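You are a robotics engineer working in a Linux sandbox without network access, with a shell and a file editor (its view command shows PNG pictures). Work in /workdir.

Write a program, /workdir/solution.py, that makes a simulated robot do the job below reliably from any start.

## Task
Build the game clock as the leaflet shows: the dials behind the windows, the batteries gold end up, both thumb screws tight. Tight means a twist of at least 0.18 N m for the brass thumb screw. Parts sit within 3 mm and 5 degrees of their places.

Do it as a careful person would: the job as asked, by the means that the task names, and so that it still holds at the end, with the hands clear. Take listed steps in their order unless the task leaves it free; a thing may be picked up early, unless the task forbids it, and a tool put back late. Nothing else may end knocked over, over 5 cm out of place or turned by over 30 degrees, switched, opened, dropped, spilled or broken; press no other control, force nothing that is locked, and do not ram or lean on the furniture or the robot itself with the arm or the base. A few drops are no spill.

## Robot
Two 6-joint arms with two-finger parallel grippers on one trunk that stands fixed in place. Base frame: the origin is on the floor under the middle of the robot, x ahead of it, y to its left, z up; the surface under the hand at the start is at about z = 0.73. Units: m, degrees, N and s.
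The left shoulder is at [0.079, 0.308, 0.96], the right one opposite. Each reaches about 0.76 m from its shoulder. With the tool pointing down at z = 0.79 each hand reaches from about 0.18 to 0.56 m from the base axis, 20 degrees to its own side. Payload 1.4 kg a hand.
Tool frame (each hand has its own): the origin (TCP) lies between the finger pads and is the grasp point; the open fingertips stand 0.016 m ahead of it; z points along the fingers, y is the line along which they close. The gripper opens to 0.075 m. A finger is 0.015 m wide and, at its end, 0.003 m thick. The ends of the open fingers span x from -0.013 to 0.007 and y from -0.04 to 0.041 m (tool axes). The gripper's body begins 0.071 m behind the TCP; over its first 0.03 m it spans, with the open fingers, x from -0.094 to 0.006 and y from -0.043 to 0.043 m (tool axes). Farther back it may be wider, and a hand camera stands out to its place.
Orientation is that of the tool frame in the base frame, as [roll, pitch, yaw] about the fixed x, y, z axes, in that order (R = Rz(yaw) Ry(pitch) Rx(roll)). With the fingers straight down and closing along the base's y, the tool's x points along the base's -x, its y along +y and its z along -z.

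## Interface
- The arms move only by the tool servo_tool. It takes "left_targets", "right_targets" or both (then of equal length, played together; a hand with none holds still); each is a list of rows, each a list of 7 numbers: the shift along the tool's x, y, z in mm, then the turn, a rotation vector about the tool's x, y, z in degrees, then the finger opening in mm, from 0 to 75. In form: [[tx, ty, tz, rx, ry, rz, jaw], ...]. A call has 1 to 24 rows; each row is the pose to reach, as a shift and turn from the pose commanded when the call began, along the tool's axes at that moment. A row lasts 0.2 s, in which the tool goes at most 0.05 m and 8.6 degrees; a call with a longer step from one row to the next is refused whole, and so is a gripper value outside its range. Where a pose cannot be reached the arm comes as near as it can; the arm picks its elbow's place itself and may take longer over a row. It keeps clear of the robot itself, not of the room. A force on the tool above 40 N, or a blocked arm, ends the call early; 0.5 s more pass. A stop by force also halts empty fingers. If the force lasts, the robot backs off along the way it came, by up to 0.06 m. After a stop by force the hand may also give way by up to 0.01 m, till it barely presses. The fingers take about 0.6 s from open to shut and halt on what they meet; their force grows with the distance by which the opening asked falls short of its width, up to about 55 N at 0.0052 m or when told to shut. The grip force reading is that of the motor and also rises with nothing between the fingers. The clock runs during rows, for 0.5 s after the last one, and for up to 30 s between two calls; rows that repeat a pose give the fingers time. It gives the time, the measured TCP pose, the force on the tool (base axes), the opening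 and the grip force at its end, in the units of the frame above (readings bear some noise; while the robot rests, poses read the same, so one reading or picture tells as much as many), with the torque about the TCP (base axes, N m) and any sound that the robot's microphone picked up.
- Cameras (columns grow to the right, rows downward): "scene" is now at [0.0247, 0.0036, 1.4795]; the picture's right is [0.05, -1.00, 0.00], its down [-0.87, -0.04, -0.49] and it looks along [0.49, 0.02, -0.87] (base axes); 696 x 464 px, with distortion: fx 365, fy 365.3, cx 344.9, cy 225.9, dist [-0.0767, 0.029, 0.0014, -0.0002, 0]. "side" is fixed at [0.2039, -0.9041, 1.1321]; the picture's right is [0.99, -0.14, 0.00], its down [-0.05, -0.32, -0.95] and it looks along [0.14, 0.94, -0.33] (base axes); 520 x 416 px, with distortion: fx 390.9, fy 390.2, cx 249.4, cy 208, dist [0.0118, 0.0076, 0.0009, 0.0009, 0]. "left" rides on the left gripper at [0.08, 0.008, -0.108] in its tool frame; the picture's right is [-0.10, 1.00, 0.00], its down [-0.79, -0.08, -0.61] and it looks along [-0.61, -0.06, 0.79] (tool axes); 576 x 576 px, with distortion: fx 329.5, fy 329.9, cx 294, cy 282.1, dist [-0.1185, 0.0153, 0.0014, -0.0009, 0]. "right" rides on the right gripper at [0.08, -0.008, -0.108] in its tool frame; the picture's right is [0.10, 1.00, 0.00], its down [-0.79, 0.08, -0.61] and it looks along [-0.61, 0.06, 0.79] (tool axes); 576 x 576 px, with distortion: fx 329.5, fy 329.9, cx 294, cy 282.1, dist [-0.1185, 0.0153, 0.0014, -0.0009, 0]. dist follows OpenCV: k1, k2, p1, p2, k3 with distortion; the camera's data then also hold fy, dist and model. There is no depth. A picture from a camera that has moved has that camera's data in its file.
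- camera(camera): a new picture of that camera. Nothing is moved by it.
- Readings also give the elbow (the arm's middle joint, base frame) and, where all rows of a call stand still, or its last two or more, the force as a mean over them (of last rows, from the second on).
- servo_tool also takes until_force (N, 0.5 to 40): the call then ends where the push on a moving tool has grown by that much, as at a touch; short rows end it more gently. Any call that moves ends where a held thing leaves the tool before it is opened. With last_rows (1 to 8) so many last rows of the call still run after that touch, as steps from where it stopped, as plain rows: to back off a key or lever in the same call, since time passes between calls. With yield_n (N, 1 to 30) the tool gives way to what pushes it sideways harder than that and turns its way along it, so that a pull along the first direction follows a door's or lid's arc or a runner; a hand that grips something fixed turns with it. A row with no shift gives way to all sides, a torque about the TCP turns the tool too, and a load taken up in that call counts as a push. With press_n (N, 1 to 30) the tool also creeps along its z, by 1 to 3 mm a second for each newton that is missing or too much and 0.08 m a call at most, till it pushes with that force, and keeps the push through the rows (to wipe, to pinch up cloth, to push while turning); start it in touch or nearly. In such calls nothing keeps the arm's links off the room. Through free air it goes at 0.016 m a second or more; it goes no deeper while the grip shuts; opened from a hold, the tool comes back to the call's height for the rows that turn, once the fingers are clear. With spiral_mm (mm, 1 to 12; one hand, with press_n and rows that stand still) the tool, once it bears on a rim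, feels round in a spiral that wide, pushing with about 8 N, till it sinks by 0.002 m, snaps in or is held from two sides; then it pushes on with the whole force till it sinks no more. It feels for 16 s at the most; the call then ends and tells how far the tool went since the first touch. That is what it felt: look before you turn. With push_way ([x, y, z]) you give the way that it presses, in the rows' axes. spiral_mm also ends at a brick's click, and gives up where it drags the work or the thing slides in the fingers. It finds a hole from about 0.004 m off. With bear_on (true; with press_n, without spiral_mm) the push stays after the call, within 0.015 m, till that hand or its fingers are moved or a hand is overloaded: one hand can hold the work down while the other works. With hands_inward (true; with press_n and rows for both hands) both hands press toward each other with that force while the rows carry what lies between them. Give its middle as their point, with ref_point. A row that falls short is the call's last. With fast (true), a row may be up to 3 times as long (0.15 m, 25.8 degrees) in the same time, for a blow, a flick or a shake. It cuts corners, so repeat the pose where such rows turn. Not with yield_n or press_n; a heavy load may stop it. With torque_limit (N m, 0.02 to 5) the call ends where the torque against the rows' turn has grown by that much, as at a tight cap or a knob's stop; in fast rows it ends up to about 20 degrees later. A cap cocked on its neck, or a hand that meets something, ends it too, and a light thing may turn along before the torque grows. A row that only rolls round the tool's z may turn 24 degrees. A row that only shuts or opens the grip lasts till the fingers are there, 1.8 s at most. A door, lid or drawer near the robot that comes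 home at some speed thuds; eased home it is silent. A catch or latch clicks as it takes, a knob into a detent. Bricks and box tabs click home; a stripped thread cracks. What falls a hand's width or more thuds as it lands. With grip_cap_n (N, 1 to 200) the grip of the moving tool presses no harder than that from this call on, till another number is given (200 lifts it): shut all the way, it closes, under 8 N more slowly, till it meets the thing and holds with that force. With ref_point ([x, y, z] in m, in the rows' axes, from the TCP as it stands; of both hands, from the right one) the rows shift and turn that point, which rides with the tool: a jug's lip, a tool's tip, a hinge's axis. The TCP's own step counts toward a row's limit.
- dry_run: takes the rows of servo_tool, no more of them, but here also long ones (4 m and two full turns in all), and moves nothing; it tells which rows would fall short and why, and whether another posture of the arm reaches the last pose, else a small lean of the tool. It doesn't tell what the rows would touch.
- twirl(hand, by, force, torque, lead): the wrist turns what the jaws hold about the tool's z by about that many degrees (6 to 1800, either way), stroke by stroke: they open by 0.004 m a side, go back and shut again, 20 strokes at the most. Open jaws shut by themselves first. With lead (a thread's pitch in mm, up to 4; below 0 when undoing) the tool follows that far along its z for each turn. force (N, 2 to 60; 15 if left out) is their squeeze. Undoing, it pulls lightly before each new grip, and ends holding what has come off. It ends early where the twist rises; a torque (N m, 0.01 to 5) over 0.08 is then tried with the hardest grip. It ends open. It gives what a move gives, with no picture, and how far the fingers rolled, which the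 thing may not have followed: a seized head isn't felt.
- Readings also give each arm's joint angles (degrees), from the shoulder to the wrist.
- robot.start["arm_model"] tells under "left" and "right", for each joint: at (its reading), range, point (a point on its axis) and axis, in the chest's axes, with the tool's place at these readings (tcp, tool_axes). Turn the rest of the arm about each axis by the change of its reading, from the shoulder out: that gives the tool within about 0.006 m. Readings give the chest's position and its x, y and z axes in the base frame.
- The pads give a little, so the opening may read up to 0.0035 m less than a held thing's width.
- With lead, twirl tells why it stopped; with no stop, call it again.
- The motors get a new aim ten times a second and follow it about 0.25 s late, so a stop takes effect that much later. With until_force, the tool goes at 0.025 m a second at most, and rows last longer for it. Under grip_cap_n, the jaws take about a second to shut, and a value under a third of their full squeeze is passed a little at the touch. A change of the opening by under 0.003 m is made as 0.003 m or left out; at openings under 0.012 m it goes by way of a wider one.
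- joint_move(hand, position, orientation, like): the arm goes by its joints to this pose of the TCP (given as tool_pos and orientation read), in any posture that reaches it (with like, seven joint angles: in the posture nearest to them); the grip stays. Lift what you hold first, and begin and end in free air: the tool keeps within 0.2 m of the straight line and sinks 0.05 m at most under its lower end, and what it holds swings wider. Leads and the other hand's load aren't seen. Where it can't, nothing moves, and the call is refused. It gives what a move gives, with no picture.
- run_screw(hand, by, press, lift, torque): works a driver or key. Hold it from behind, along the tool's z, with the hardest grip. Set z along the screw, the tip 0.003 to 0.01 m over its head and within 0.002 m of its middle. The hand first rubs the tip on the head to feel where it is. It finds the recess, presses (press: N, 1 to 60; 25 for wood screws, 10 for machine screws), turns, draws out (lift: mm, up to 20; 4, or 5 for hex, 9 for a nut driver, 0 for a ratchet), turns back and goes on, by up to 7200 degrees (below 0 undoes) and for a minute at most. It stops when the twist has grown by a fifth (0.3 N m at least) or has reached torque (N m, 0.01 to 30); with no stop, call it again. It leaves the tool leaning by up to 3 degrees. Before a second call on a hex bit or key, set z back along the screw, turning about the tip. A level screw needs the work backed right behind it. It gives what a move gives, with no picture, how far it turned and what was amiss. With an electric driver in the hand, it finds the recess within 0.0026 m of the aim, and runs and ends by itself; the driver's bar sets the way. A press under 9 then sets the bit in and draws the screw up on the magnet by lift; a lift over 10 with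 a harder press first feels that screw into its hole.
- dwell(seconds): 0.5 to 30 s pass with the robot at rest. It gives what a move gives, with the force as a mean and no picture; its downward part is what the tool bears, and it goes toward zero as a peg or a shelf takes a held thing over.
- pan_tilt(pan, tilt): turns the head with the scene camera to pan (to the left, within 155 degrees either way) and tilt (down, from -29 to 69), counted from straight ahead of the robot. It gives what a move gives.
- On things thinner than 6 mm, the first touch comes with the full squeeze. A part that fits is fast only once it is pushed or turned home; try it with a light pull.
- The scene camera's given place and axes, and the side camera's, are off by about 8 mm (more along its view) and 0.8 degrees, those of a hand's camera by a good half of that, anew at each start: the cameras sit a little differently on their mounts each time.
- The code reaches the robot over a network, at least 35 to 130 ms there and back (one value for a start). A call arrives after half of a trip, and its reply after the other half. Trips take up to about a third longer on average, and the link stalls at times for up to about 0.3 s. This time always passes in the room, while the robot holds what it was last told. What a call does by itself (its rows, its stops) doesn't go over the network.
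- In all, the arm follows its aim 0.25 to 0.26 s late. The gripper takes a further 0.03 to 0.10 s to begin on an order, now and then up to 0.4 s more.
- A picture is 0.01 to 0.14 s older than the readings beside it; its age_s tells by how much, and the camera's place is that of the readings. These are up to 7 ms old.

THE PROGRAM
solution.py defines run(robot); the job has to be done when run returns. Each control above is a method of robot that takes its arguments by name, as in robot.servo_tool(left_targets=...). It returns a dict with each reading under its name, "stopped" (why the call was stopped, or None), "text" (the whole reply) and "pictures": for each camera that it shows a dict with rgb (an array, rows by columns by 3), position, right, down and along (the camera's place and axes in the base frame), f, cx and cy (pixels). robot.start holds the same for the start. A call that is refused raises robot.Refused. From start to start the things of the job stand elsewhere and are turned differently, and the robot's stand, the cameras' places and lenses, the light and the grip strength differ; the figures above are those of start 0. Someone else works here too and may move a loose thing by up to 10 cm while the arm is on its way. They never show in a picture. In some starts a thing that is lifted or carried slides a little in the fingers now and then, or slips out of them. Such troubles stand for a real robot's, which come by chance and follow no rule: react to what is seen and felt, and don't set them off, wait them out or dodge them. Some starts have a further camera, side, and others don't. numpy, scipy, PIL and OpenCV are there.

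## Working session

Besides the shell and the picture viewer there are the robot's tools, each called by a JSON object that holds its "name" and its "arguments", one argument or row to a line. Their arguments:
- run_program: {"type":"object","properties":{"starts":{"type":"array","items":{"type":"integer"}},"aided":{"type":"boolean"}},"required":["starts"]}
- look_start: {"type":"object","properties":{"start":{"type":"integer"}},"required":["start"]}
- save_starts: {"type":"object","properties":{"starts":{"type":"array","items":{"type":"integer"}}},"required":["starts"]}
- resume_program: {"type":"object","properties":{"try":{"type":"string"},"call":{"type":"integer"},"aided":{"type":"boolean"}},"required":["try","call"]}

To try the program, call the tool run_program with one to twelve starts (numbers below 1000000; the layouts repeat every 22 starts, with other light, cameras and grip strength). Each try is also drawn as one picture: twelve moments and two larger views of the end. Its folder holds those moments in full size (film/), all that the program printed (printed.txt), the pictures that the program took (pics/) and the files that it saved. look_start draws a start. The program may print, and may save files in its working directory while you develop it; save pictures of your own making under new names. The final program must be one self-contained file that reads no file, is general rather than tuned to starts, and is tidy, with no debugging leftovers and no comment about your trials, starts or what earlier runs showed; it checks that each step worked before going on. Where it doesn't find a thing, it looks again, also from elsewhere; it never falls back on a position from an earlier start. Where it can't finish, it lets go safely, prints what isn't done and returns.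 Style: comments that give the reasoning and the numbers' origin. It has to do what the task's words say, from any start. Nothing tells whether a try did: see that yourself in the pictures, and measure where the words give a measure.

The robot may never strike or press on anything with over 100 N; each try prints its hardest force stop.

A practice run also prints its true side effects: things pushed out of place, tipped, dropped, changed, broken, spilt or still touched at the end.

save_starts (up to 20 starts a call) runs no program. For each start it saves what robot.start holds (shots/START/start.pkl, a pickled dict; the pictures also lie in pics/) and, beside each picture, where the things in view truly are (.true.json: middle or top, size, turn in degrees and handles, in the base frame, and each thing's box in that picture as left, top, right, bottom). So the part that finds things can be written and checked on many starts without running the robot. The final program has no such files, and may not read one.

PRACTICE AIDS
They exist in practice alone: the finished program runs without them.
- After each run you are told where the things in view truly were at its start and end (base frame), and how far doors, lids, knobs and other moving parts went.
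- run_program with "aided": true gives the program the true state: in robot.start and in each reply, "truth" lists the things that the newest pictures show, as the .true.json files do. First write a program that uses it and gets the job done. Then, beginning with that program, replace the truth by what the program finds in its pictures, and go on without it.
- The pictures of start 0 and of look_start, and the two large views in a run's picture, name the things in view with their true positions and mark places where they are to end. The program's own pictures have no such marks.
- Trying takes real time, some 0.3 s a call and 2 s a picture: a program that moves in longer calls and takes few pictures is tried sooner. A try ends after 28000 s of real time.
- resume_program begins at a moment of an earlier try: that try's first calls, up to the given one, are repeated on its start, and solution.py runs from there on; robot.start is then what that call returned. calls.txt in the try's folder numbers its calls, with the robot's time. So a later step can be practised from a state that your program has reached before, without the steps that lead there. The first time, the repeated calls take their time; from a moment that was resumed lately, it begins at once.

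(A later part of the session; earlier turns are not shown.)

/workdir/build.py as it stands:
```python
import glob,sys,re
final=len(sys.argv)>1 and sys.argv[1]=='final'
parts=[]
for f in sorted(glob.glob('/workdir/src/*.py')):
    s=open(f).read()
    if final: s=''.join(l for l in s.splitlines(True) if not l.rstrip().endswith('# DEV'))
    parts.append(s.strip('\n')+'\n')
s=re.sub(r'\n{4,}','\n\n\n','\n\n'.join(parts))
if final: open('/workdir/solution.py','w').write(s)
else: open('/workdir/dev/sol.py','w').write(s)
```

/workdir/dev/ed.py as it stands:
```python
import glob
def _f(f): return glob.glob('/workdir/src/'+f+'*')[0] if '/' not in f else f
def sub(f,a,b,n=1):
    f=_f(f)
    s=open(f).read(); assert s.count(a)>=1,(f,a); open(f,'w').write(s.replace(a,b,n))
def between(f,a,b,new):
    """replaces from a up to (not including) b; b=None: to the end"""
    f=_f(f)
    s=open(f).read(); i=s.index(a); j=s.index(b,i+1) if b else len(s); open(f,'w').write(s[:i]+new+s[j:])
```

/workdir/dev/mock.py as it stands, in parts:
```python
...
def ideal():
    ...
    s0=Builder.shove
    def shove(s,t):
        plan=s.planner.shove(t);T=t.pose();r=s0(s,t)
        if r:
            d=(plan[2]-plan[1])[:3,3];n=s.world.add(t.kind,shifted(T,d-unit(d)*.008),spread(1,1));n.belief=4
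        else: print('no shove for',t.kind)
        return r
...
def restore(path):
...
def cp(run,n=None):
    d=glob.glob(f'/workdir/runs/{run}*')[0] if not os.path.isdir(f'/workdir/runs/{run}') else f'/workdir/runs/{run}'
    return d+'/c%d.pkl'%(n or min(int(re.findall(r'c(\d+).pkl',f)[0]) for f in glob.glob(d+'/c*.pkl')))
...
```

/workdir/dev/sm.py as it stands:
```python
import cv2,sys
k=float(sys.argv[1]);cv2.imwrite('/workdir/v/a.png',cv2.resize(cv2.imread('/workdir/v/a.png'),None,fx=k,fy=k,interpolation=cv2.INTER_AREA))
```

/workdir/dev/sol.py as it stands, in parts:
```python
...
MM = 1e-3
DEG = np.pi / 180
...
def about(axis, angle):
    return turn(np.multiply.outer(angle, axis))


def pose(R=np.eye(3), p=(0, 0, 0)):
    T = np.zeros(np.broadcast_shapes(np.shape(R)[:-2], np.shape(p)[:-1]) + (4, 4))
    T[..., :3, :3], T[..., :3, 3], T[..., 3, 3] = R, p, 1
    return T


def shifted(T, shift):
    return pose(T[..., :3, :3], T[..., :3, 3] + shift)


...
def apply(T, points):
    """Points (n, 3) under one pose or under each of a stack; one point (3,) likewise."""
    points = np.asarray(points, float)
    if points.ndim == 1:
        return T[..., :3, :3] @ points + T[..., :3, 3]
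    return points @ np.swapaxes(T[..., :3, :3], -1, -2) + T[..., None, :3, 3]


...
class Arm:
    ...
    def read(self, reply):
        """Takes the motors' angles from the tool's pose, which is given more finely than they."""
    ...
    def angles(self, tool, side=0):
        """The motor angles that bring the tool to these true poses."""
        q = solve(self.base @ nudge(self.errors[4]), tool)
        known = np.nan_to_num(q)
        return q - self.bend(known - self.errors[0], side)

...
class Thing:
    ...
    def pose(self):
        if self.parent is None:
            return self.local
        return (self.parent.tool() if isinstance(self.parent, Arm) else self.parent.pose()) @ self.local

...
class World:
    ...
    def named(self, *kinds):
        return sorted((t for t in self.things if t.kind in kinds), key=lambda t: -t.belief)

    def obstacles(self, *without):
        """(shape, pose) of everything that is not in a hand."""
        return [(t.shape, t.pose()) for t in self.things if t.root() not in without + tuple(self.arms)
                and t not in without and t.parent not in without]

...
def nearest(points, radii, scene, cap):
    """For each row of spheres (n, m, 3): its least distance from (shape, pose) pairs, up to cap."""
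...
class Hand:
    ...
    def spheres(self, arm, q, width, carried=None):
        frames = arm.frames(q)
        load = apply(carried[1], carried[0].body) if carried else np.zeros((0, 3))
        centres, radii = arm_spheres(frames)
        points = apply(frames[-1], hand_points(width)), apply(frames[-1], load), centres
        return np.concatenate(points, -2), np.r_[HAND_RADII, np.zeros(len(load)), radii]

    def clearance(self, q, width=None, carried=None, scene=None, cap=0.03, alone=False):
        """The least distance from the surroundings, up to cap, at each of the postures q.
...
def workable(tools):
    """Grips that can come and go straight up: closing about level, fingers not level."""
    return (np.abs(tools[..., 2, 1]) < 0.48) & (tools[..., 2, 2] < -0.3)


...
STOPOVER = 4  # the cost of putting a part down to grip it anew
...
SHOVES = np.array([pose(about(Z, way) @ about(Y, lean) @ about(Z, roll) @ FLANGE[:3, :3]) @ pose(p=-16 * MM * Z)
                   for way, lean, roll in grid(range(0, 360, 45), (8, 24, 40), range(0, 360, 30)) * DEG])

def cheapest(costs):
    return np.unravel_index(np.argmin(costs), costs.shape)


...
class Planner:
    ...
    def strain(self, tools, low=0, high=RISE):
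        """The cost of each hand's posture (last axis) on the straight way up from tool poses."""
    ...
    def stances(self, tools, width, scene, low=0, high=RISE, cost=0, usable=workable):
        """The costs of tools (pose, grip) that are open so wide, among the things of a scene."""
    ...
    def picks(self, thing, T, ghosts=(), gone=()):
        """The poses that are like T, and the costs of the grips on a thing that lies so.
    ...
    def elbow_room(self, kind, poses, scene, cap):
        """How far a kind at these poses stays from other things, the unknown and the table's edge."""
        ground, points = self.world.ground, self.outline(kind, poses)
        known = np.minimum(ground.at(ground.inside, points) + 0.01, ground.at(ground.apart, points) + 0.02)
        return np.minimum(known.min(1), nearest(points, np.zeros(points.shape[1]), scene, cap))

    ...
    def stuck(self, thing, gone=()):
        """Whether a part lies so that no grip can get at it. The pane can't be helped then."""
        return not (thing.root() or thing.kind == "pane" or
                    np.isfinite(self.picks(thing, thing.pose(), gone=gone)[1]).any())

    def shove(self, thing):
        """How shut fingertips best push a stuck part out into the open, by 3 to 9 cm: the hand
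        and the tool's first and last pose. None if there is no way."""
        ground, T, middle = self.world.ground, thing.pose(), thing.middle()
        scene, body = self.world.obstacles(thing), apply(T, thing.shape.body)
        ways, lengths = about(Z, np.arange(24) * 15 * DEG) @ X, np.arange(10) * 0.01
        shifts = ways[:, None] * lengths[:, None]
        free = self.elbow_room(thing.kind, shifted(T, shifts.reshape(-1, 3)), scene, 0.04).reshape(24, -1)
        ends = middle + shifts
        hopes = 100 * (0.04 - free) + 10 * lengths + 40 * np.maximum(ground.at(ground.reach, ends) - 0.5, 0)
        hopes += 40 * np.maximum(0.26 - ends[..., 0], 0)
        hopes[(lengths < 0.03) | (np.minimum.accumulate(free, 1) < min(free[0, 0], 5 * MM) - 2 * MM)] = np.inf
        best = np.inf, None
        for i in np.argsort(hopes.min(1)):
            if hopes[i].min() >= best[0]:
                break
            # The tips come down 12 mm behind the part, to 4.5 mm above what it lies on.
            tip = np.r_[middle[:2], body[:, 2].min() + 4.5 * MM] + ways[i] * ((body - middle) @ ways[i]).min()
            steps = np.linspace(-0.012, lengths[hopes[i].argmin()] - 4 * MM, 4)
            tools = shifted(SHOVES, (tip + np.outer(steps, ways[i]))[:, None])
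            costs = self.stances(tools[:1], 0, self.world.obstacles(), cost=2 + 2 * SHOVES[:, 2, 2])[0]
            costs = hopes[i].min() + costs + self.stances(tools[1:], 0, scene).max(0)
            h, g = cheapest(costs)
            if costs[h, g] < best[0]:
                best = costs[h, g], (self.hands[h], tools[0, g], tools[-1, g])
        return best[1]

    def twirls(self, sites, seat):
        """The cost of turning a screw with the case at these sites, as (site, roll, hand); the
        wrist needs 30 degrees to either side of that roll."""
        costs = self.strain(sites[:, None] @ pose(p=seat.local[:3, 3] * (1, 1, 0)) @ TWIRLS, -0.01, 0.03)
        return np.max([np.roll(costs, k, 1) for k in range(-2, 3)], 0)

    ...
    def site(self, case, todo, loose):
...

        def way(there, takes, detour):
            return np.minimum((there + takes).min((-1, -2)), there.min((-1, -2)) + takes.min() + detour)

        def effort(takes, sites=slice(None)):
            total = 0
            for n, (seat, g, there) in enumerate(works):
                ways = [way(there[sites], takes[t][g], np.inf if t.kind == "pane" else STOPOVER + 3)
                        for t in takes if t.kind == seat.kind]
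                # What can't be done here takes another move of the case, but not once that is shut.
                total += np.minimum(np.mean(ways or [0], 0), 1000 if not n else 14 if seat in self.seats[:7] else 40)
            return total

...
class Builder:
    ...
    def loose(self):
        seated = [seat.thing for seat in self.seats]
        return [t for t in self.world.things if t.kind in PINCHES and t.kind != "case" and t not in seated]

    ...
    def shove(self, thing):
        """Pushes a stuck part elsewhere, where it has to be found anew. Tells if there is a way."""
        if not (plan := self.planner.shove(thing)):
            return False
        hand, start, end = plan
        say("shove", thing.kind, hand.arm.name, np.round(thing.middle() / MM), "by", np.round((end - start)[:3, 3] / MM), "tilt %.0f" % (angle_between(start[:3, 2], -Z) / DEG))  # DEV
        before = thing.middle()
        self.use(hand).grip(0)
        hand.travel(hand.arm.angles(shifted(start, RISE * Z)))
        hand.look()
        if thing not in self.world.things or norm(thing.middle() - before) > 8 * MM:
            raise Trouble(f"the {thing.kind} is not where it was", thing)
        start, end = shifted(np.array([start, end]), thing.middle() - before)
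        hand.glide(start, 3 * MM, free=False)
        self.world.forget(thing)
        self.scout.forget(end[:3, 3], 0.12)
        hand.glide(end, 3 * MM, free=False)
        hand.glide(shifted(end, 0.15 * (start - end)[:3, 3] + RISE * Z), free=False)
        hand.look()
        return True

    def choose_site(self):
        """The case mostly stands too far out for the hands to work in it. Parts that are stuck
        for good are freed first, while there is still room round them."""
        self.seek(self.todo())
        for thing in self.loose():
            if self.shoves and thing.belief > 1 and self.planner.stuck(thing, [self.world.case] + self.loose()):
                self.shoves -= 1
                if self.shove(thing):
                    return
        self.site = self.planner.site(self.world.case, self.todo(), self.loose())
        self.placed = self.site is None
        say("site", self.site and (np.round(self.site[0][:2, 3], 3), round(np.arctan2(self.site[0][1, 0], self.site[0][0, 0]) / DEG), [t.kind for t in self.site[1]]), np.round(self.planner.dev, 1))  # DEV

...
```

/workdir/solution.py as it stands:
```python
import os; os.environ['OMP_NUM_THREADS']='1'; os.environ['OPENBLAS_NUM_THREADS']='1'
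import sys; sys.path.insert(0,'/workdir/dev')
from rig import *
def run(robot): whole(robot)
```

```bash
cd /workdir/dev; python - <<'E'
from ed import *
between('75','    def shove(self, thing):','    def twirls(self','''    def shove(self, thing, gone=()):
        """How shut fingertips best push a stuck part out into the open, by 3, 6 or 9 cm: the
        hand and the tool's first and last pose. None if there is no way."""
        T, middle, scene = thing.pose(), thing.middle(), self.world.obstacles(thing)
        body, best = apply(T, thing.shape.body), (np.inf, None)
        for way in about(Z, np.arange(24) * 15 * DEG) @ X:
            # The tips come down 12 mm behind the part, to 4.5 mm above what it lies on.
            tip = np.r_[middle[:2], body[:, 2].min() + 4.5 * MM] + way * ((body - middle) @ way).min()
            tools = shifted(SHOVES, (tip + np.outer(np.arange(-12, 90, 10) * MM, way))[:, None])
            costs = self.stances(tools[:1], 0, self.world.obstacles(), cost=2 + 2 * SHOVES[:, 2, 2])[0]
            path = shifted(T, np.outer(np.arange(10) * 0.01, way))
            free = self.elbow_room(thing.kind, path, scene, 0.03)
            for n in (3, 6, 9):
                if costs.min() > best[0] or np.isinf(costs.min()) or free[:n + 1].min() < min(free[0], 5 * MM) - 2 * MM:
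                    break
                there = self.stances(tools[n - 1:n + 2], 0, scene, cost=np.where(np.isinf(costs.min(0)), np.inf, 0))
                costs = np.maximum(costs, there.max(0))
                take = (self.picks(thing, path[n], gone=gone)[1] + self.grips[thing.kind].cost).min()
                total = costs.min() + min(take, 10) + 100 * (0.03 - free[n]) + 0.1 * n
                if total < best[0]:
                    h, g = cheapest(costs)
                    best = total, (self.hands[h], tools[0, g], tools[n + 1, g])
        return best[1]

''')
sub('85','''    def shove(self, thing):
''','''    def shove(self, thing, gone=()):
''')
sub('85','self.planner.shove(thing))','self.planner.shove(thing, gone))')
sub('85','''        for thing in self.loose():
            if self.shoves and thing.belief > 1 and self.planner.stuck(thing, [self.world.case] + self.loose()):
                self.shoves -= 1
                if self.shove(thing):
                    return
''','''        gone = [self.world.case] + self.loose()
        for thing in self.loose():
            if self.shoves and thing.belief > 1 and self.planner.stuck(thing, gone):
                self.shoves -= 1
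                if self.shove(thing, gone):
                    return
''')
sub('./mock.py','''    def shove(s,t):
        plan=s.planner.shove(t);T=t.pose();r=s0(s,t)''','''    def shove(s,t,gone=()):
        plan=s.planner.shove(t,gone);T=t.pose();r=s0(s,t,gone)''')
E
cd ..; python build.py; cd dev; python mock.py 033_start14:473 032_start8 | cut -c1-150
```

```text
##### 033_start14 ['MISS battery', 'MISS battery', 'MISS black plunger', 'MISS case', 'MISS movement', 'MISS movement', 'MISS pane', 'MISS rocker', 'M
shove screw right [ 191. -197.  738.] by [ 0. 40.  0.] tilt 24
screw right cost 2.7 20 tilt 19/50 skew 0 t 832.6999999999999
twirl right tilt 0 stroke 150 t 855.8999999999999
twirl right tilt 0 stroke 150 t 875.6999999999997
The clock is built; its screws took 0.43 and 0.43 N m.
cpu 7
##### 032_start8 []
shove screw left [ 221. -108.  739.] by [  0. -40.   0.] tilt 8
shove screw right [ 221. -140.  739.] by [  0. -40.   0.] tilt 8
shove screw right [ 221. -172.  739.] by [  -0. -100.    0.] tilt 8
site (array([0.3 , 0.04]), 30, ['rocker']) [16.8 15.1 34.2]
rocker right cost 5.5 None tilt 0/0 skew 0 t 243.3
case left cost 0.0 0 tilt 50/50 skew 0 t 211.5
pane left cost 0.8 0 tilt 1/0 skew 0 t 237.29999999999998
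movement right cost 0.0 0 tilt 0/0 skew 0 t 272.50000000000006
movement left cost 0.0 0 tilt 0/0 skew 0 t 285.5
rocker right cost 0.6 0 tilt 0/0 skew 0 t 309.7000000000002
battery left cost 1.5 17 tilt 40/40 skew 0 t 324.1
battery left cost 2.4 14 tilt 20/20 skew 0 t 351.1000000000001
top right cost 0.1 0 tilt 10/10 skew 0 t 335.50000000000034
black plunger left cost 0.0 0 tilt 0/0 skew 0 t 379.90000000000015
white plunger left cost 0.0 0 tilt 0/0 skew 0 t 404.1000000000002
screw left cost 0.8 15 tilt 26/40 skew 0 t 424.3000000000002
screw right cost 3.2 18 tilt 16/60 skew 0 t 361.10000000000036
twirl right tilt 0 stroke 150 t 383.90000000000043
twirl left tilt 0 stroke 150 t 455.10000000000025
The clock is built; its screws took 0.43 and 0.43 N m.
cpu 57
```

```bash
cd /workdir/dev; cat > t.py <<'E'
from mock import *
b=restore(cp('032_start8'));self=b.planner
for t in b.world.things: print(t.kind,np.round(t.middle()*1000),np.round(t.pose()[:3,0],2))
thing=[t for t in b.world.named('screw') if t.middle()[0]<.25][0];gone=[b.world.case]+b.loose()
T, middle, scene = thing.pose(), thing.middle(), self.world.obstacles(thing)
body=apply(T, thing.shape.body)
for k,way in enumerate(about(Z, np.arange(24) * 15 * DEG) @ X):
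    tip = np.r_[middle[:2], body[:, 2].min() + 4.5 * MM] + way * ((body - middle) @ way).min()
    tools = shifted(SHOVES, (tip + np.outer(np.arange(-12, 90, 10) * MM, way))[:, None])
    costs = self.stances(tools[:1], 0, self.world.obstacles(), cost=2 + 2 * SHOVES[:, 2, 2])[0]
    path = shifted(T, np.outer(np.arange(10) * 0.01, way))
    free = self.elbow_room(thing.kind, path, scene, 0.03)
    print(k*15,'%.1f'%costs.min(),np.round(free*1000))
E
python t.py
```

```text
top [510. -84. 745.] [-0.09  1.    0.  ]
holder [255. 468. 741.] [-0.01 -1.   -0.  ]
pane holder [522. 425. 740.] [-0.04  1.    0.  ]
pane [521. 425. 778.] [-0.04  1.    0.01]
rocker rest [286. 168. 736.] [-0.01 -1.    0.  ]
battery [209. 394. 755.] [ 0.94 -0.34 -0.  ]
screw [363. 306. 738.] [ 1. -0.  0.]
white plunger [422. -59. 749.] [0.98 0.19 0.  ]
holder [ 258. -161.  741.] [ 0.04 -1.    0.  ]
movement [ 465. -295.  768.] [ 0.64 -0.77  0.  ]
case [503. 190. 783.] [-0.52  0.85 -0.  ]
movement [361. 638. 768.] [0.07 1.   0.  ]
black plunger [351. 550. 749.] [ 1.   -0.01  0.  ]
rocker [319.   3. 734.] [ 0.95 -0.31 -0.  ]
screw [ 221. -108.  739.] [ 0.94 -0.33  0.  ]
battery [ 201. -173.  755.] [ 1.   -0.02  0.  ]
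0 1.1 [-8. -8. -8. -8. -8. -8. -8. -6.  2. 12.]
15 1.1 [-8. -8. -8. -8. -8. -8. -8. -8.  0. 10.]
30 1.6 [-8. -7. -8. -8. -8. -8. -6. -3. -1.  4.]
45 1.3 [-8. -5. -8. -8. -8. -8. -3.  1.  8. 18.]
60 1.1 [-8. -4. -6. -8. -8. -3.  4. 12. 21. 24.]
75 0.6 [-8. -4. -2. -5. -5.  1. 11. 20. 30. 22.]
90 1.2 [-8. -4. -1.  0.  2.  5. 14. 23. 30. 30.]
105 inf [-8. -3. -0.  6. 11. 16. 22. 30. 30. 30.]
120 inf [-8. -3.  3. 11. 18. 26. 20. 20. 10. 10.]
135 inf [-8. -1.  6. 15. 20. 20. 10.  0.  0.  0.]
150 inf [-8.  0.  9. 18. 20. 10.  0.  0.  0.  0.]
165 inf [-8.  1. 11. 20. 10.  0.  0.  0.  0.  0.]
180 inf [-8.  2. 12. 20. 10.  0.  0.  0.  0.  0.]
195 inf [-8.  2. 11. 20. 10.  0.  0.  0.  0.  0.]
210 inf [-8.  1. 10. 18. 19. 10.  0.  0.  0.  0.]
225 inf [-8. -1.  7. 14.  9.  7. 10.  0.  0.  0.]
240 inf [-8. -3.  3.  8.  3. -3. -4. -2. -0.  2.]
255 inf [-8. -5. -2.  1.  2. -3. -5.  4. -3. -2.]
270 0.5 [-8. -8. -7. -7. -6. -6. -6. -5. -5. -4.]
285 0.4 [-8. -8. -8. -8. -8. -8. -8. -8. -8. -8.]
300 0.4 [-8. -8. -8. -8. -8. -8. -8. -8. -8. -8.]
315 0.4 [-8. -8. -8. -8. -8. -8. -8. -8. -8. -8.]
330 0.6 [-8. -8. -8. -8. -8. -8. -8. -8. -8. -2.]
345 1.1 [-8. -8. -8. -8. -8. -8. -8. -8. -2.  8.]
```

```bash
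cd /workdir/dev; cat >> t.py <<'E'
    if k in (5,6):
        for n in (3,6,9):
            there = self.stances(tools[n - 1:n + 2], 0, scene, cost=np.where(np.isinf(costs.min(0)), np.inf, 0))
            print('   ',n,np.isfinite(there).sum(-1).tolist(),np.isfinite(costs).sum(-1))
            costs = np.maximum(costs, there.max(0))
            print('   ',costs.min(),(self.picks(thing, path[n], gone=gone)[1] + self.grips[thing.kind].cost).min())
E
python t.py | grep -A6 '^75\|^90'
```

```text
75 0.6 [-8. -4. -2. -5. -5.  1. 11. 20. 30. 22.]
    3 [[0, 0], [0, 0], [0, 0]] [2 4]
    inf 6.794045268134194
    6 [[0, 0], [0, 0], [0, 0]] [0 0]
    inf 0.06436650189164667
    9 [[0, 0], [0, 0], [0, 0]] [0 0]
    inf 0.003006865670005263
90 1.2 [-8. -4. -1.  0.  2.  5. 14. 23. 30. 30.]
    3 [[1, 0], [0, 0], [0, 0]] [1 0]
    inf 6.495031242739846
    6 [[0, 0], [0, 0], [0, 0]] [0 0]
    inf 0.014811331614165361
    9 [[0, 0], [0, 0], [0, 0]] [0 0]
    inf 0.014807418018487816
```

```bash
cd /workdir/dev; cat > t.py <<'E'
from mock import *
b=restore(cp('032_start8'));self=b.planner
thing=[t for t in b.world.named('screw') if t.middle()[0]<.25][0]
for y in (-.14,-.12,-.10,-.08,-.05):
  tools=shifted(SHOVES,(.221,y,.7345));ok=workable(tools);T=tools[ok];st=self.strain(T)
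  for h,hand in enumerate(b.hands):
    s=np.isfinite(st[:,h]);q=hand.arm.angles(T[s]);base=hand.clearance(q,0,scene=[],cap=.012,alone=True)
    pts,rad=hand.spheres(hand.arm,q,0);g=b.world.ground
    D={o.kind+'%d'%i:int((nearest(pts,rad,[(o.shape,o.pose())],.012)<.003).sum()) for i,o in enumerate(b.world.things) if o is not thing}
    print(y,hand.arm.name,ok.sum(),s.sum(),'base ok',(base>.003).sum(),'stand',(nearest(pts[:,:-12:3],rad[:-12:3],[(STAND,np.eye(4))],.012)<.003).sum(),{k:v for k,v in D.items() if v})
E
python t.py
```

```text
-0.14 left 240 56 base ok 17 stand 37 {'holder8': 52, 'battery15': 2}
-0.14 right 240 104 base ok 38 stand 55 {'white plunger7': 1, 'holder8': 95, 'battery15': 9}
-0.12 left 240 65 base ok 21 stand 42 {'holder8': 60, 'battery15': 2}
-0.12 right 240 103 base ok 37 stand 55 {'white plunger7': 2, 'holder8': 98, 'battery15': 4}
-0.1 left 240 69 base ok 24 stand 43 {'holder8': 67, 'rocker13': 2}
-0.1 right 240 99 base ok 35 stand 53 {'white plunger7': 2, 'holder8': 95, 'rocker13': 3, 'battery15': 2}
-0.08 left 240 72 base ok 26 stand 43 {'holder8': 57, 'rocker13': 2}
-0.08 right 240 98 base ok 35 stand 53 {'white plunger7': 2, 'holder8': 77, 'rocker13': 4, 'battery15': 1}
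-0.05 left 240 79 base ok 28 stand 47 {'rocker13': 3}
-0.05 right 240 95 base ok 35 stand 53 {'white plunger7': 1, 'holder8': 9, 'rocker13': 1, 'battery15': 1}
```

```bash
cd /workdir/dev; python - <<'E'
from ed import *
sub('75','(8, 24, 40)','(0, 12, 26, 40)')
E
cd ..; python build.py; cd dev; python mock.py 032_start8 | cut -c1-150 | head -8;  python mock.py 032_start8:568 | cut -c1-150 | head -8
```

```text
##### 032_start8 []
shove screw left [ 221. -108.  739.] by [  0. 100.   0.] tilt 12
site (array([0.36, 0.08]), 15, ['rocker']) [19.5 15.2 34. ]
rocker left cost 5.5 None tilt 0/0 skew 0 t 209.29999999999998
case left cost 0.0 0 tilt 50/50 skew 0 t 233.7
pane left cost 1.0 0 tilt 1/0 skew 0 t 260.70000000000005
movement left cost 0.0 0 tilt 0/0 skew 0 t 296.70000000000016
movement right cost 0.9 0 tilt 30/30 skew 0 t 215.5
##### 032_start8 ['MISS battery', 'MISS battery', 'MISS black plunger', 'MISS case', 'MISS movement', 'MISS movement', 'MISS pane', 'MISS rocker', 'MI
no shove for screw
Trouble: there is no way to bring the screw to its place.
no shove for screw
Trouble: there is no way to bring the screw to its place.
no shove for screw
Trouble: there is no way to bring the screw to its place.
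no shove for screw
```

```bash
cd /workdir/dev; export OMP_NUM_THREADS=1 OPENBLAS_NUM_THREADS=1; (python mock.py 031_start0 031_start1 032_start2 033_start3 031_start4 032_start5 033_start6 032_start7 033_start9 031_start10 > m1.txt 2>&1 &  python mock.py 033_start11 033_start12 032_start13 032_start14 032_start15 033_start17 033_start18 033_start19 033_start20 033_start21 > m2.txt 2>&1; wait); cat m1.txt m2.txt | awk '/^#####/{printf "\n%s ",$2; next} /cost/{printf "%s:%s%s ", substr($1,1,3), ($1=="black"||$1=="white")?$5:$4, (/None/?"*":""); next} /^twirl/{next} {printf "| %s ", substr($0,1,60)}' | cut -c1-420
```

```text
031_start0 | site (array([ 0.46, -0.04]), -75, []) [11.5 11.4 41.6] cas:0.0 pan:1.1 mov:0.7 mov:0.7 roc:0.9 bat:0.5 bat:0.6 top:1.2 bla:0.2 whi:0.0 scr:0.5 scr:1.0 | The clock is built; its screws took 0.43 and 0.43 N m. | cpu 30 
031_start1 | site (array([0.32, 0.02]), -90, ['screw']) [14.3 14.3 70.2] scr:5.9* cas:4.4 pan:0.9 mov:0.0 mov:0.3 roc:0.6 bat:0.5 bat:0.5 top:4.8* top:0.0 bla:0.5 whi:0.0 scr:1.3 scr:1.8 | The clock is built; its screws took 0.43 and 0.43 N m. | cpu 32 
032_start2 | site (array([ 0.34, -0.08]), 0, ['rocker']) [19.7 19.1 43. ] roc:5.6* cas:0.0 pan:5.3 mov:0.1 mov:2.4 roc:0.6 bat:0.2 bat:0.4 top:0.0 bla:0.0 whi:0.0 scr:0.7 scr:1.0 | The clock is built; its screws took 0.43 and 0.43 N m. | cpu 30 
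033_start3 | site (array([0.4 , 0.18]), 60, []) [25.9 25.6 41.7] cas:0.1 pan:1.0 mov:1.2 mov:1.6 roc:3.6* | Trouble: not found: rocker. | Trouble: not found: rocker. | Trouble: not found: rocker. | Trouble: not found: rocker. | Giving up on the rocker (part 4). | Not done: the rocker is not in; the battery is not in; the b | cpu 27 
031_start4 | site (array([ 0.34, -0.06]), -150, []) [ 9.6  9.6 25.2] cas:0.0 pan:1.0 mov:0.2 mov:1.3 roc:0.6 bat:0.5 bat:0.6 top:0.0 bla:0.4 whi:0.0 scr:0.5 scr:1.8 | The clock is built; its screws took 0.43 and 0.43 N m. | cpu 19 
032_start5 | site (array([0.46, 0.44]), 90, []) [34.9 33.7 56.1] cas:0.0 pan:4.2 mov:0.3 mov:1.6 roc:0.6 bat:0.2 bat:1.8 top:10.2* top:0.0 bla:1.1 whi:0.0 scr:2.6 scr:3.9 | The clock is built; its screws took 0.43 and 0.43 N m. | cpu 20 
033_start6 | site (array([0.34, 0.04]), -90, ['rocker']) [17.4 15.6 51. ] roc:5.5* cas:0.0 pan:0.8 mov:0.6 mov:1.2 roc:0.6 bat:0.5 | Trouble: not found: battery. | Trouble: not found: battery. | Trouble: not found: battery. | Trouble: not found: battery. | Trouble: not found: battery. | Giving up on the battery (part 6). | Not done: the battery is not in; the top is not in; the blac | cpu 31 
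032_start7 | site (array([ 0.36, -0.14]), 180, []) [16.3 12.4 30.7] cas:0.0 pan:4.4 mov:0.3 mov:0.7 roc:1.2 bat:0.2 bat:0.6 top:0.0 bla:1.4 whi:0.0 scr:1.3 scr:5.1 | The clock is built; its screws took 0.43 and 0.43 N m. | cpu 38 
033_start9 | site (array([0.34, 0.2 ]), -90, ['movement']) [24.  24.  91. mov:4.0* cas:4.2 pan:7.4 mov:0.0 mov:0.7 roc:1.6 bat:0.5 bat:1.1 top:1.1 bla:0.1 whi:0.8 scr:1.2 scr:2.0 | The clock is built; its screws took 0.43 and 0.43 N m. | cpu 19 
031_start10 | site (array([0.34, 0.08]), 0, ['rocker']) [16.  15.4 57. ] roc:5.5* cas:0.0 pan:1.0 mov:0.3 mov:1.2 roc:0.6 bat:0.2 bat:0.5 top:0.1 bla:0.1 whi:0.2 scr:1.7 scr:1.7 | The clock is built; its screws took 0.43 and 0.43 N m. | cpu 26 
033_start11 | site (array([0.32, 0.12]), 90, []) [12.7 12.6 46.1] cas:1.5 pan:1.7 mov:0.2 mov:0.6 | Trouble: not found: rocker. | Trouble: not found: rocker. | Trouble: not found: rocker. | Trouble: not found: rocker. | Trouble: not found: rocker. | Giving up on the rocker (part 4). | Not done: the rocker is not in; the battery is not in; the b | cpu 16 
033_start12 | site (array([0.34, 0.  ]), 15, ['rocker']) [  14.7   14.1 10 roc:5.5* cas:0.0 pan:1.0 mov:0.1 mov:0.4 roc:0.6 bat:0.2 bat:0.2 top:0.1 bla:0.0 whi:0.0 scr:1.8 scr:1.8 | The clock is built; its screws took 0.43 and 0.43 N m. | cpu 31 
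032_start13 | site (array([ 0.42, -0.04]), -105, ['white plunger', 'rocker whi:4.0* roc:6.0* cas:0.0 pan:5.6 mov:0.7 mov:0.9 roc:1.1 bat:0.5 bat:0.6 top:0.9 bla:0.2 whi:0.0 scr:1.8 scr:1.8 | The clock is built; its screws took 0.43 and 0.43 N m. | cpu 33 
032_start14 | site (array([ 0.32, -0.08]), 15, ['top']) [ 93.4  92.7 121.1 top:4.0* cas:0.0 pan:1.3 mov:0.2 mov:1.1 roc:0.6 bat:0.2 bat:2.9 top:0.0 bla:0.0 whi:0.0 scr:1.8 | no shove for screw | Trouble: there is no way to bring the screw to its place. | no shove for screw | Trouble: there is no way to bring the screw to its place. | no shove for screw | Trouble: there is no way to bring the screw to its place. | no 
032_start15 | site (array([0.38, 0.06]), -105, []) [12.2  9.4 51. ] cas:0.0 pan:0.8 mov:0.3 mov:0.7 roc:0.6 bat:0.5 bat:0.6 top:0.1 bla:0.0 whi:1.7 scr:0.2 scr:4.7* scr:0.5 | The clock is built; its screws took 0.43 and 0.43 N m. | cpu 38 
033_start17 | no shove for rocker | site (array([ 0.4 , -0.18]), 15, ['white plunger']) [34.9 34 whi:4.0* cas:0.0 pan:4.6 mov:1.2 mov:1.3 | shove rocker right [ 647. -113.  734.] by [-68. -18.   0.] t roc:1.5 bat:0.2 bat:1.3 top:0.3 bla:0.5 whi:0.0 scr:1.8 scr:1.8 | The clock is built; its screws took 0.43 and 0.43 N m. | cpu 23 
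033_start18 | facing 1.9 | site (array([0.38, 0.  ]), 90, ['battery', 'rocker']) [124.8 bat:4.2* roc:5.6* cas:0.0 pan:1.1 mov:0.1 mov:6.2* mov:0.7 roc:0.6 bat:0.2 bat:0.2 top:1.2 bla:0.1 whi:0.0 scr:2.3 scr:12.8* scr:0.5 | The clock is built; its screws took 0.43 and 0.43 N m. | cpu 36 
033_start19 | site (array([ 0.32, -0.3 ]), -90, ['top']) [1026.7 1026.7 10 top:4.0* cas:4.6 | Trouble: the right arm finds no free way. cas:8.0* | Trouble: the right arm finds no free way. cas:8.0* | Trouble: the right arm finds no free way. cas:8.0* | Trouble: the right arm finds no free way. cas:8.0* | Trouble: the right arm finds no free way. cas:8.0* | Trouble: the right arm finds no free way. | Giving up on putt
033_start20 | site (array([ 0.38, -0.02]), -90, ['screw']) [  26.6   26.6  scr:5.0* cas:5.2* cas:0.2 pan:1.3 mov:0.1 mov:0.4 roc:0.6 bat:0.5 bat:0.5 top:1.3 bla:0.8 whi:0.0 scr:0.5 scr:2.0 | The clock is built; its screws took 0.43 and 0.43 N m. | cpu 23 
033_start21 | site (array([0.48, 0.28]), -105, []) [13.7 12.7 23.1] cas:1.4 pan:1.9 mov:0.4 mov:0.7 roc:0.6 bat:1.1 bat:1.1 top:0.0 bla:0.0 whi:0.0 scr:1.2 scr:1.8 | The clock is built; its screws took 0.43 and 0.43 N m. | cpu 27 
```

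```bash
cd /workdir/dev; export OMP_NUM_THREADS=1 OPENBLAS_NUM_THREADS=1; python - <<'E'
from ed import *
sub('75','''        def way(there, takes, detour):
            return np.minimum((there + takes).min((-1, -2)), there.min((-1, -2)) + takes.min() + detour)
''','''        def way(there, takes, detour, g=slice(None)):
            return np.minimum((there + takes[g]).min((-1, -2)), there.min((-1, -2)) + takes.min() + detour)
''')
sub('75','way(there[sites], takes[t][g], np.inf if t.kind == "pane" else STOPOVER + 3)','way(there[sites], takes[t], np.inf if t.kind == "pane" else STOPOVER + 3, g)')
E
cd ..; python build.py; cd dev; cat > ms.sh <<'E'
awk '/^#####/{printf "\n%s ",$2; next} /cost/{printf "%s:%s%s ", substr($1,1,3), ($1=="black"||$1=="white")?$5:$4, (/None/?"*":""); next} /^twirl/{next} {printf "| %s ", substr($0,1,64)}' | cut -c1-460
E
(python mock.py 032_start14 033_start18 > m1.txt 2>&1 &  python mock.py 032_start5 033_start17 > m2.txt 2>&1; wait); cat m1.txt m2.txt | sh ms.sh; grep -n "==" ../runs/033_start17/log.txt | sed -n 4,9p
```

```text
032_start14 | site (array([0.3 , 0.46]), -45, []) [29.4 28.3 57.4] cas:0.0 pan:0.8 mov:0.1 mov:5.3* mov:0.3 roc:0.6 bat:0.6 bat:2.0 top:0.0 bla:0.0 whi:0.0 scr:1.8 scr:12.2* scr:0.5 | The clock is built; its screws took 0.43 and 0.43 N m. | cpu 33 
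033_start18 | facing 1.9 | site (array([0.38, 0.02]), 90, ['rocker', 'white plunger']) [42. roc:5.6* whi:4.0* cas:0.0 pan:0.9 mov:0.1 mov:5.9* mov:0.7 roc:0.6 bat:0.2 bat:0.5 top:1.2 bla:0.0 whi:0.0 scr:2.3 scr:12.8* scr:0.5 | The clock is built; its screws took 0.43 and 0.43 N m. | cpu 34 
032_start5 | site (array([0.46, 0.44]), 90, []) [34.1 32.8 55.4] cas:0.0 pan:4.2 mov:0.3 mov:1.6 roc:0.6 bat:0.2 bat:1.8 top:10.2* top:0.0 bla:1.1 whi:0.0 scr:2.6 scr:3.9 | The clock is built; its screws took 0.43 and 0.43 N m. | cpu 19 
033_start17 | no shove for rocker | site (array([ 0.4 , -0.18]), 15, ['white plunger']) [34.9 34.9 6 whi:4.0* cas:0.0 pan:4.6 mov:1.2 mov:1.3 | shove rocker right [ 647. -113.  734.] by [-68. -18.   0.] tilt  roc:1.5 bat:0.2 bat:1.3 top:0.3 bla:0.5 whi:0.0 scr:1.8 scr:1.8 | The clock is built; its screws took 0.43 and 0.43 N m. | cpu 24 
35:== choosing its place | call 69 look 18 t 134 cpu 31
37:== moving the case | call 69 look 18 t 134 cpu 39
52:== the pane (part 1) | call 99 look 24 t 194 cpu 41
66:== the pane (part 1) | call 129 look 32 t 248 cpu 47
73:== the pane (part 1) | call 149 look 36 t 290 cpu 51
86:== the movement (part 2) | call 171 look 41 t 332 cpu 56
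```

```bash
cd /workdir; cat build.py; python build.py final; python -c "import ast;ast.parse(open('solution.py').read())"; wc solution.py; grep -n "say(\|\.log(\|mark(\|\.note(\|DEV" solution.py | grep -v "np.log"
```

```text
import glob,sys,re
final=len(sys.argv)>1 and sys.argv[1]=='final'
parts=[]
for f in sorted(glob.glob('/workdir/src/*.py')):
    s=open(f).read()
    if final: s=''.join(l for l in s.splitlines(True) if not l.rstrip().endswith('# DEV'))
    parts.append(s.strip('\n')+'\n')
s=re.sub(r'\n{4,}','\n\n\n','\n\n'.join(parts))
if final: open('/workdir/solution.py','w').write(s)
else: open('/workdir/dev/sol.py','w').write(s)
  2822  18950 149528 solution.py
```

{"name": "run_program", "arguments": {
  "starts": [4,10]
}}

```text
start 4: the program ran to its end; ended at 1224 s after 616 calls; force stops 0; side effects: none; picture: runs/034_start4/film.png
truly, at the start (base frame, m): wooden clock case middle [0.49, 0.108, 0.782], turned -91.0 degrees; clear dial pane middle [0.512, 0.359, 0.778], turned -95.0 degrees; clock movement middle [0.32, 0.229, 0.768], turned -27.0 degrees; blue battery middle [0.249, 0.305, 0.755], turned -123.0 degrees; black clock plunger middle [0.581, 0.224, 0.75], turned -90.0 degrees; clock movement middle [0.589, -0.026, 0.768], turned -131.0 degrees; blue battery middle [0.56, 0.104, 0.755], turned -31.0 degrees; white clock plunger middle [0.401, -0.19, 0.75], turned 169.0 degrees; orange rocker bar middle [0.277, 0.084, 0.734], turned 117.0 degrees; wooden clock top middle [0.509, -0.229, 0.745], turned -90.0 degrees; brass thumb screw middle [0.405, 0.265, 0.739], turned 79.0 degrees; brass thumb screw middle [0.605, -0.164, 0.739], turned -30.0 degrees; rocker rest middle [0.345, 0.07, 0.736], turned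 -90.0 degrees; small parts holder middle [0.31, -0.23, 0.741], turned -90.0 degrees; small parts holder middle [0.31, 0.37, 0.741], turned -90.0 degrees; pane holder middle [0.513, 0.359, 0.74], turned -95.0 degrees
truly, at the end (base frame, m): wooden clock case middle [0.339, -0.049, 0.782], turned -147.0 degrees; clear dial pane middle [0.323, -0.025, 0.785], turned -147.0 degrees; clock movement middle [0.368, -0.017, 0.784], turned -147.0 degrees; blue battery middle [0.313, -0.089, 0.801], turned -114.0 degrees; black clock plunger middle [0.375, -0.026, 0.85], turned -160.0 degrees; clock movement middle [0.297, -0.064, 0.784], turned -147.0 degrees; blue battery middle [0.385, -0.042, 0.801], turned -63.0 degrees; white clock plunger middle [0.303, -0.073, 0.85], turned 97.0 degrees; orange rocker bar middle [0.338, -0.05, 0.826], turned 33.0 degrees; wooden clock top middle [0.339, -0.049, 0.843], turned -147.0 degrees; brass thumb screw middle [0.418, 0.002, 0.841], turned 103.0 degrees; brass thumb screw middle [0.259, -0.101, 0.841], turned -111.0 degrees; small parts holder middle [0.31, 0.37, 0.741], turned -90.0 degrees; small parts holder middle [0.31, -0.23, 0.741], turned -90.0 degrees
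Trouble: the pane is not where it was.
The clock is built; its screws took 0.27 and 0.38 N m.

start 10: the program ran to its end; ended at 2157 s after 1165 calls; force stops 0; side effects: none; picture: runs/034_start10/film.png
truly, at the start (base frame, m): wooden clock case middle [0.553, -0.079, 0.782], turned -101.0 degrees; clear dial pane middle [0.552, 0.215, 0.778], turned -86.0 degrees; clock movement middle [0.46, 0.247, 0.768], turned -37.0 degrees; blue battery middle [0.449, 0.32, 0.755], turned 82.0 degrees; black clock plunger middle [0.257, -0.156, 0.75], turned -70.0 degrees; clock movement middle [0.624, -0.325, 0.768], turned 0.0 degrees; blue battery middle [0.339, -0.185, 0.755], turned 167.0 degrees; white clock plunger middle [0.316, -0.268, 0.75], turned 30.0 degrees; orange rocker bar middle [0.455, 0.084, 0.734], turned 71.0 degrees; wooden clock top middle [0.496, -0.326, 0.745], turned -93.0 degrees; brass thumb screw middle [0.427, -0.025, 0.739], turned 18.0 degrees; brass thumb screw middle [0.417, -0.331, 0.739], turned 4.0 degrees; rocker rest middle [0.345, -0.08, 0.736], turned -90.0 degrees; small parts holder middle [0.31, 0.22, 0.741], turned -90.0 degrees; small parts holder middle [0.31, -0.38, 0.741], turned -90.0 degrees; pane holder middle [0.553, 0.215, 0.74], turned -86.0 degrees
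truly, at the end (base frame, m): wooden clock case middle [0.338, 0.08, 0.782], turned 1.0 degrees; clear dial pane middle [0.338, 0.052, 0.785], turned -179.0 degrees; clock movement middle [0.295, 0.069, 0.784], turned 1.0 degrees; blue battery middle [0.294, 0.099, 0.801], turned -77.0 degrees; black clock plunger middle [0.294, 0.023, 0.742], turned -4.0 degrees; clock movement middle [0.381, 0.071, 0.784], turned 1.0 degrees; blue battery middle [0.38, 0.1, 0.801], turned -175.0 degrees; white clock plunger middle [0.316, -0.268, 0.75], turned 30.0 degrees; orange rocker bar middle [0.337, 0.08, 0.826], turned -179.0 degrees; wooden clock top middle [0.338, 0.081, 0.843], turned -179.0 degrees; brass thumb screw middle [0.427, -0.025, 0.739], turned 18.0 degrees; brass thumb screw middle [0.417, -0.331, 0.739], turned 4.0 degrees; small parts holder middle [0.31, -0.38, 0.741], turned -90.0 degrees; small parts holder middle [0.31, 0.22, 0.741], turned -90.0 degrees
Trouble: the hand does not get down to the rocker.
Trouble: the black plunger is not where it was.
Trouble: not found: black plunger.
Trouble: not found: black plunger.
Trouble: not found: black plunger.
Trouble: not found: black plunger.
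Trouble: not found: black plunger.
Trouble: not found: black plunger.
Trouble: not found: black plunger.
Trouble: not found: black plunger.
Trouble: not found: black plunger.
Trouble: not found: black plunger.
Trouble: not found: black plunger.
Giving up on the black plunger (part 8).
Not done: the black plunger is not in; the white plunger is not in; the screw is not in; the screw is not in
```

```bash
cd /workdir/runs/034_start10; ls pics | wc -l; ls pics | sed -n '100,104p'; grep -n "" calls.txt | sed -n '395,470p' | cut -c1-150
```

```text
598
1098_right.png
1101_right.json
1101_right.png
1104_right.json
1104_right.png
395:395 690.6 s joint_move
396:396 690.6 s camera
397:397 694.4 s servo_tool
398:398 695.2 s joint_move
399:399 695.2 s camera
400:400 699.6 s servo_tool
401:401 700.4 s joint_move
402:402 700.5 s camera
403:403 706.4 s servo_tool
404:404 707.4 s servo_tool
405:405 708.1 s joint_move
406:406 712.3 s servo_tool
407:407 713.1 s joint_move
408:408 713.2 s camera
409:409 716.3 s servo_tool
410:410 717.1 s joint_move
411:411 717.2 s camera
412:412 720.8 s servo_tool
413:413 721.5 s joint_move
414:414 721.6 s camera
415:415 726.9 s servo_tool
416:416 727.6 s joint_move
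417:417 732.0 s servo_tool
418:418 732.8 s joint_move
419:419 732.9 s camera
420:420 735.1 s servo_tool
421:421 735.9 s joint_move
422:422 739.1 s servo_tool
423:423 739.9 s joint_move
424:424 739.9 s camera
425:425 745.8 s servo_tool
426:426 746.5 s joint_move
427:427 746.6 s camera
428:428 752.6 s servo_tool
429:429 753.7 s servo_tool
430:430 754.5 s joint_move
431:431 760.1 s servo_tool
432:432 761.3 s servo_tool
433:433 762.1 s joint_move
434:434 762.1 s camera
435:435 766.5 s servo_tool
436:436 767.3 s joint_move
437:437 767.4 s camera
438:438 772.6 s servo_tool
439:439 773.4 s joint_move
440:440 773.5 s camera
441:441 778.6 s servo_tool
442:442 779.4 s joint_move
443:443 779.5 s camera
444:444 783.7 s servo_tool
445:445 784.4 s joint_move
446:446 784.5 s camera
447:447 788.2 s servo_tool
448:448 789.0 s joint_move
449:449 789.0 s camera
450:450 795.1 s servo_tool
451:451 797.9 s servo_tool
452:452 798.6 s joint_move
453:453 804.2 s servo_tool
454:454 805.2 s servo_tool
455:455 806.0 s joint_move
456:456 806.0 s camera
457:457 808.0 s servo_tool
458:458 808.8 s joint_move
459:459 812.4 s servo_tool
460:460 813.1 s joint_move
461:461 813.2 s camera
462:462 816.4 s servo_tool
463:463 817.1 s joint_move
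464:464 817.2 s camera
465:465 822.8 s servo_tool
466:466 823.6 s servo_tool
467:467 824.4 s joint_move
468:468 828.4 s servo_tool
469:469 829.1 s joint_move
470:470 829.2 s camera
```

View /workdir/runs/034_start10/film.png

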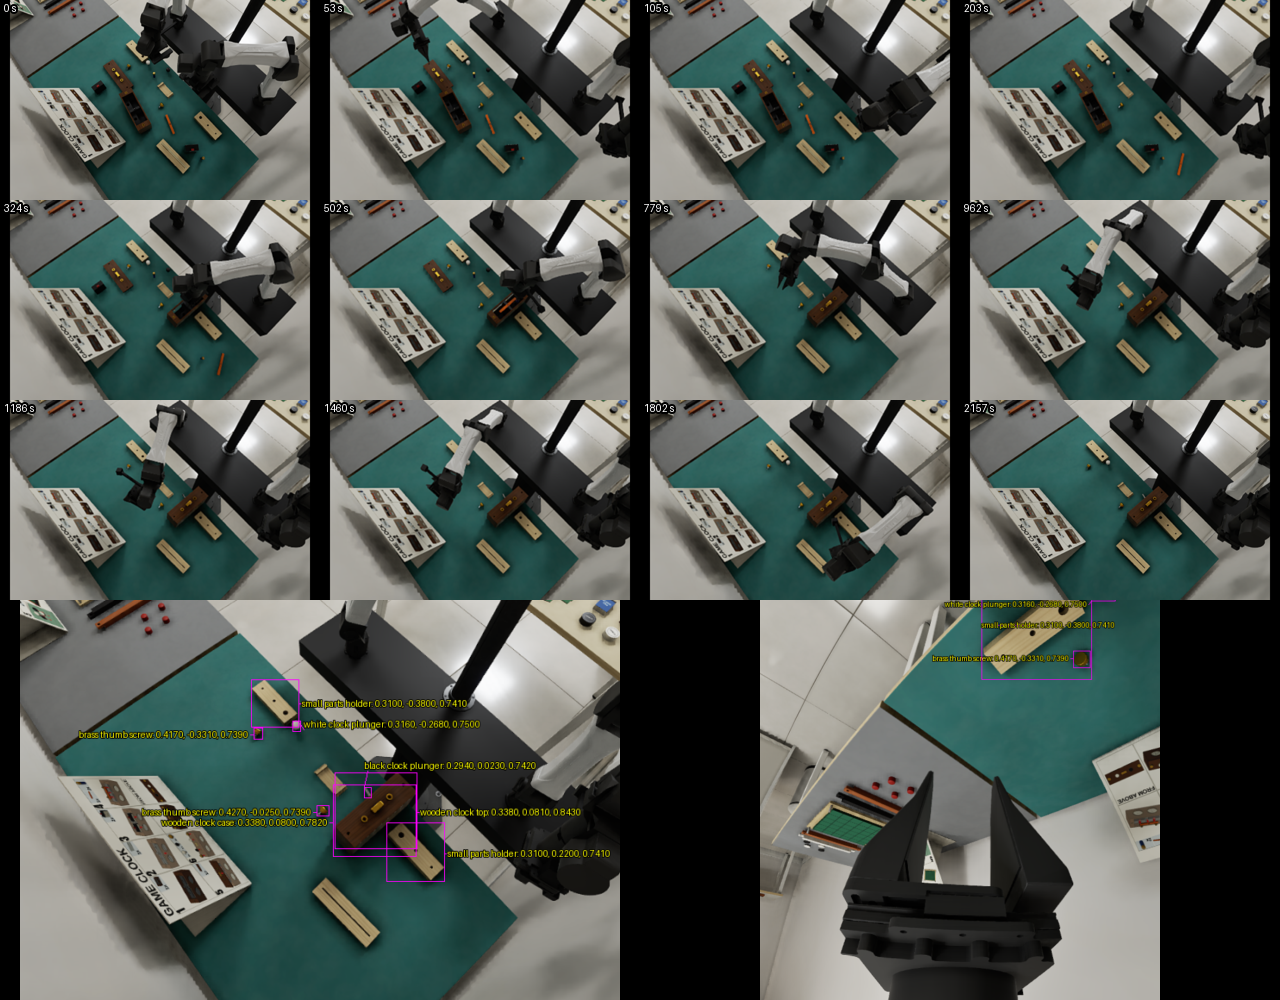

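```bash
cd /workdir/dev; cat > ps.py <<'E'
"""ps.py run lo hi [step] : contact sheet of the pics of a run between two calls"""
import sys,glob,re,cv2,numpy as np
d=glob.glob(f'/workdir/runs/{sys.argv[1]}')[0];F=sorted((int(re.findall(r'/(\d+)_',f)[-1]),f) for f in glob.glob(d+'/pics/*.png'))
F=[x for x in F if int(sys.argv[2])<=x[0]<=int(sys.argv[3]) and ('left' in x[1] or 'right' in x[1])][::int(sys.argv[4]) if len(sys.argv)>4 else 1]
ims=[]
for n,f in F[:20]:
    im=cv2.imread(f)[:430];im=np.clip(im*(110/np.percentile(im,60)),0,255).astype(np.uint8);im=cv2.resize(im,(384,287),interpolation=cv2.INTER_AREA);cv2.putText(im,f.split('/')[-1][:-4],(3,14),0,.5,(0,255,255));ims.append(im)
ims+=[0*ims[0]]*(-len(ims)%4);cv2.imwrite('/workdir/v/a.png',np.vstack([np.hstack(ims[i:i+4]) for i in range(0,len(ims),4)]));print(len(F))
E
python ps.py 034_start10 335 402
```

```text
19
```

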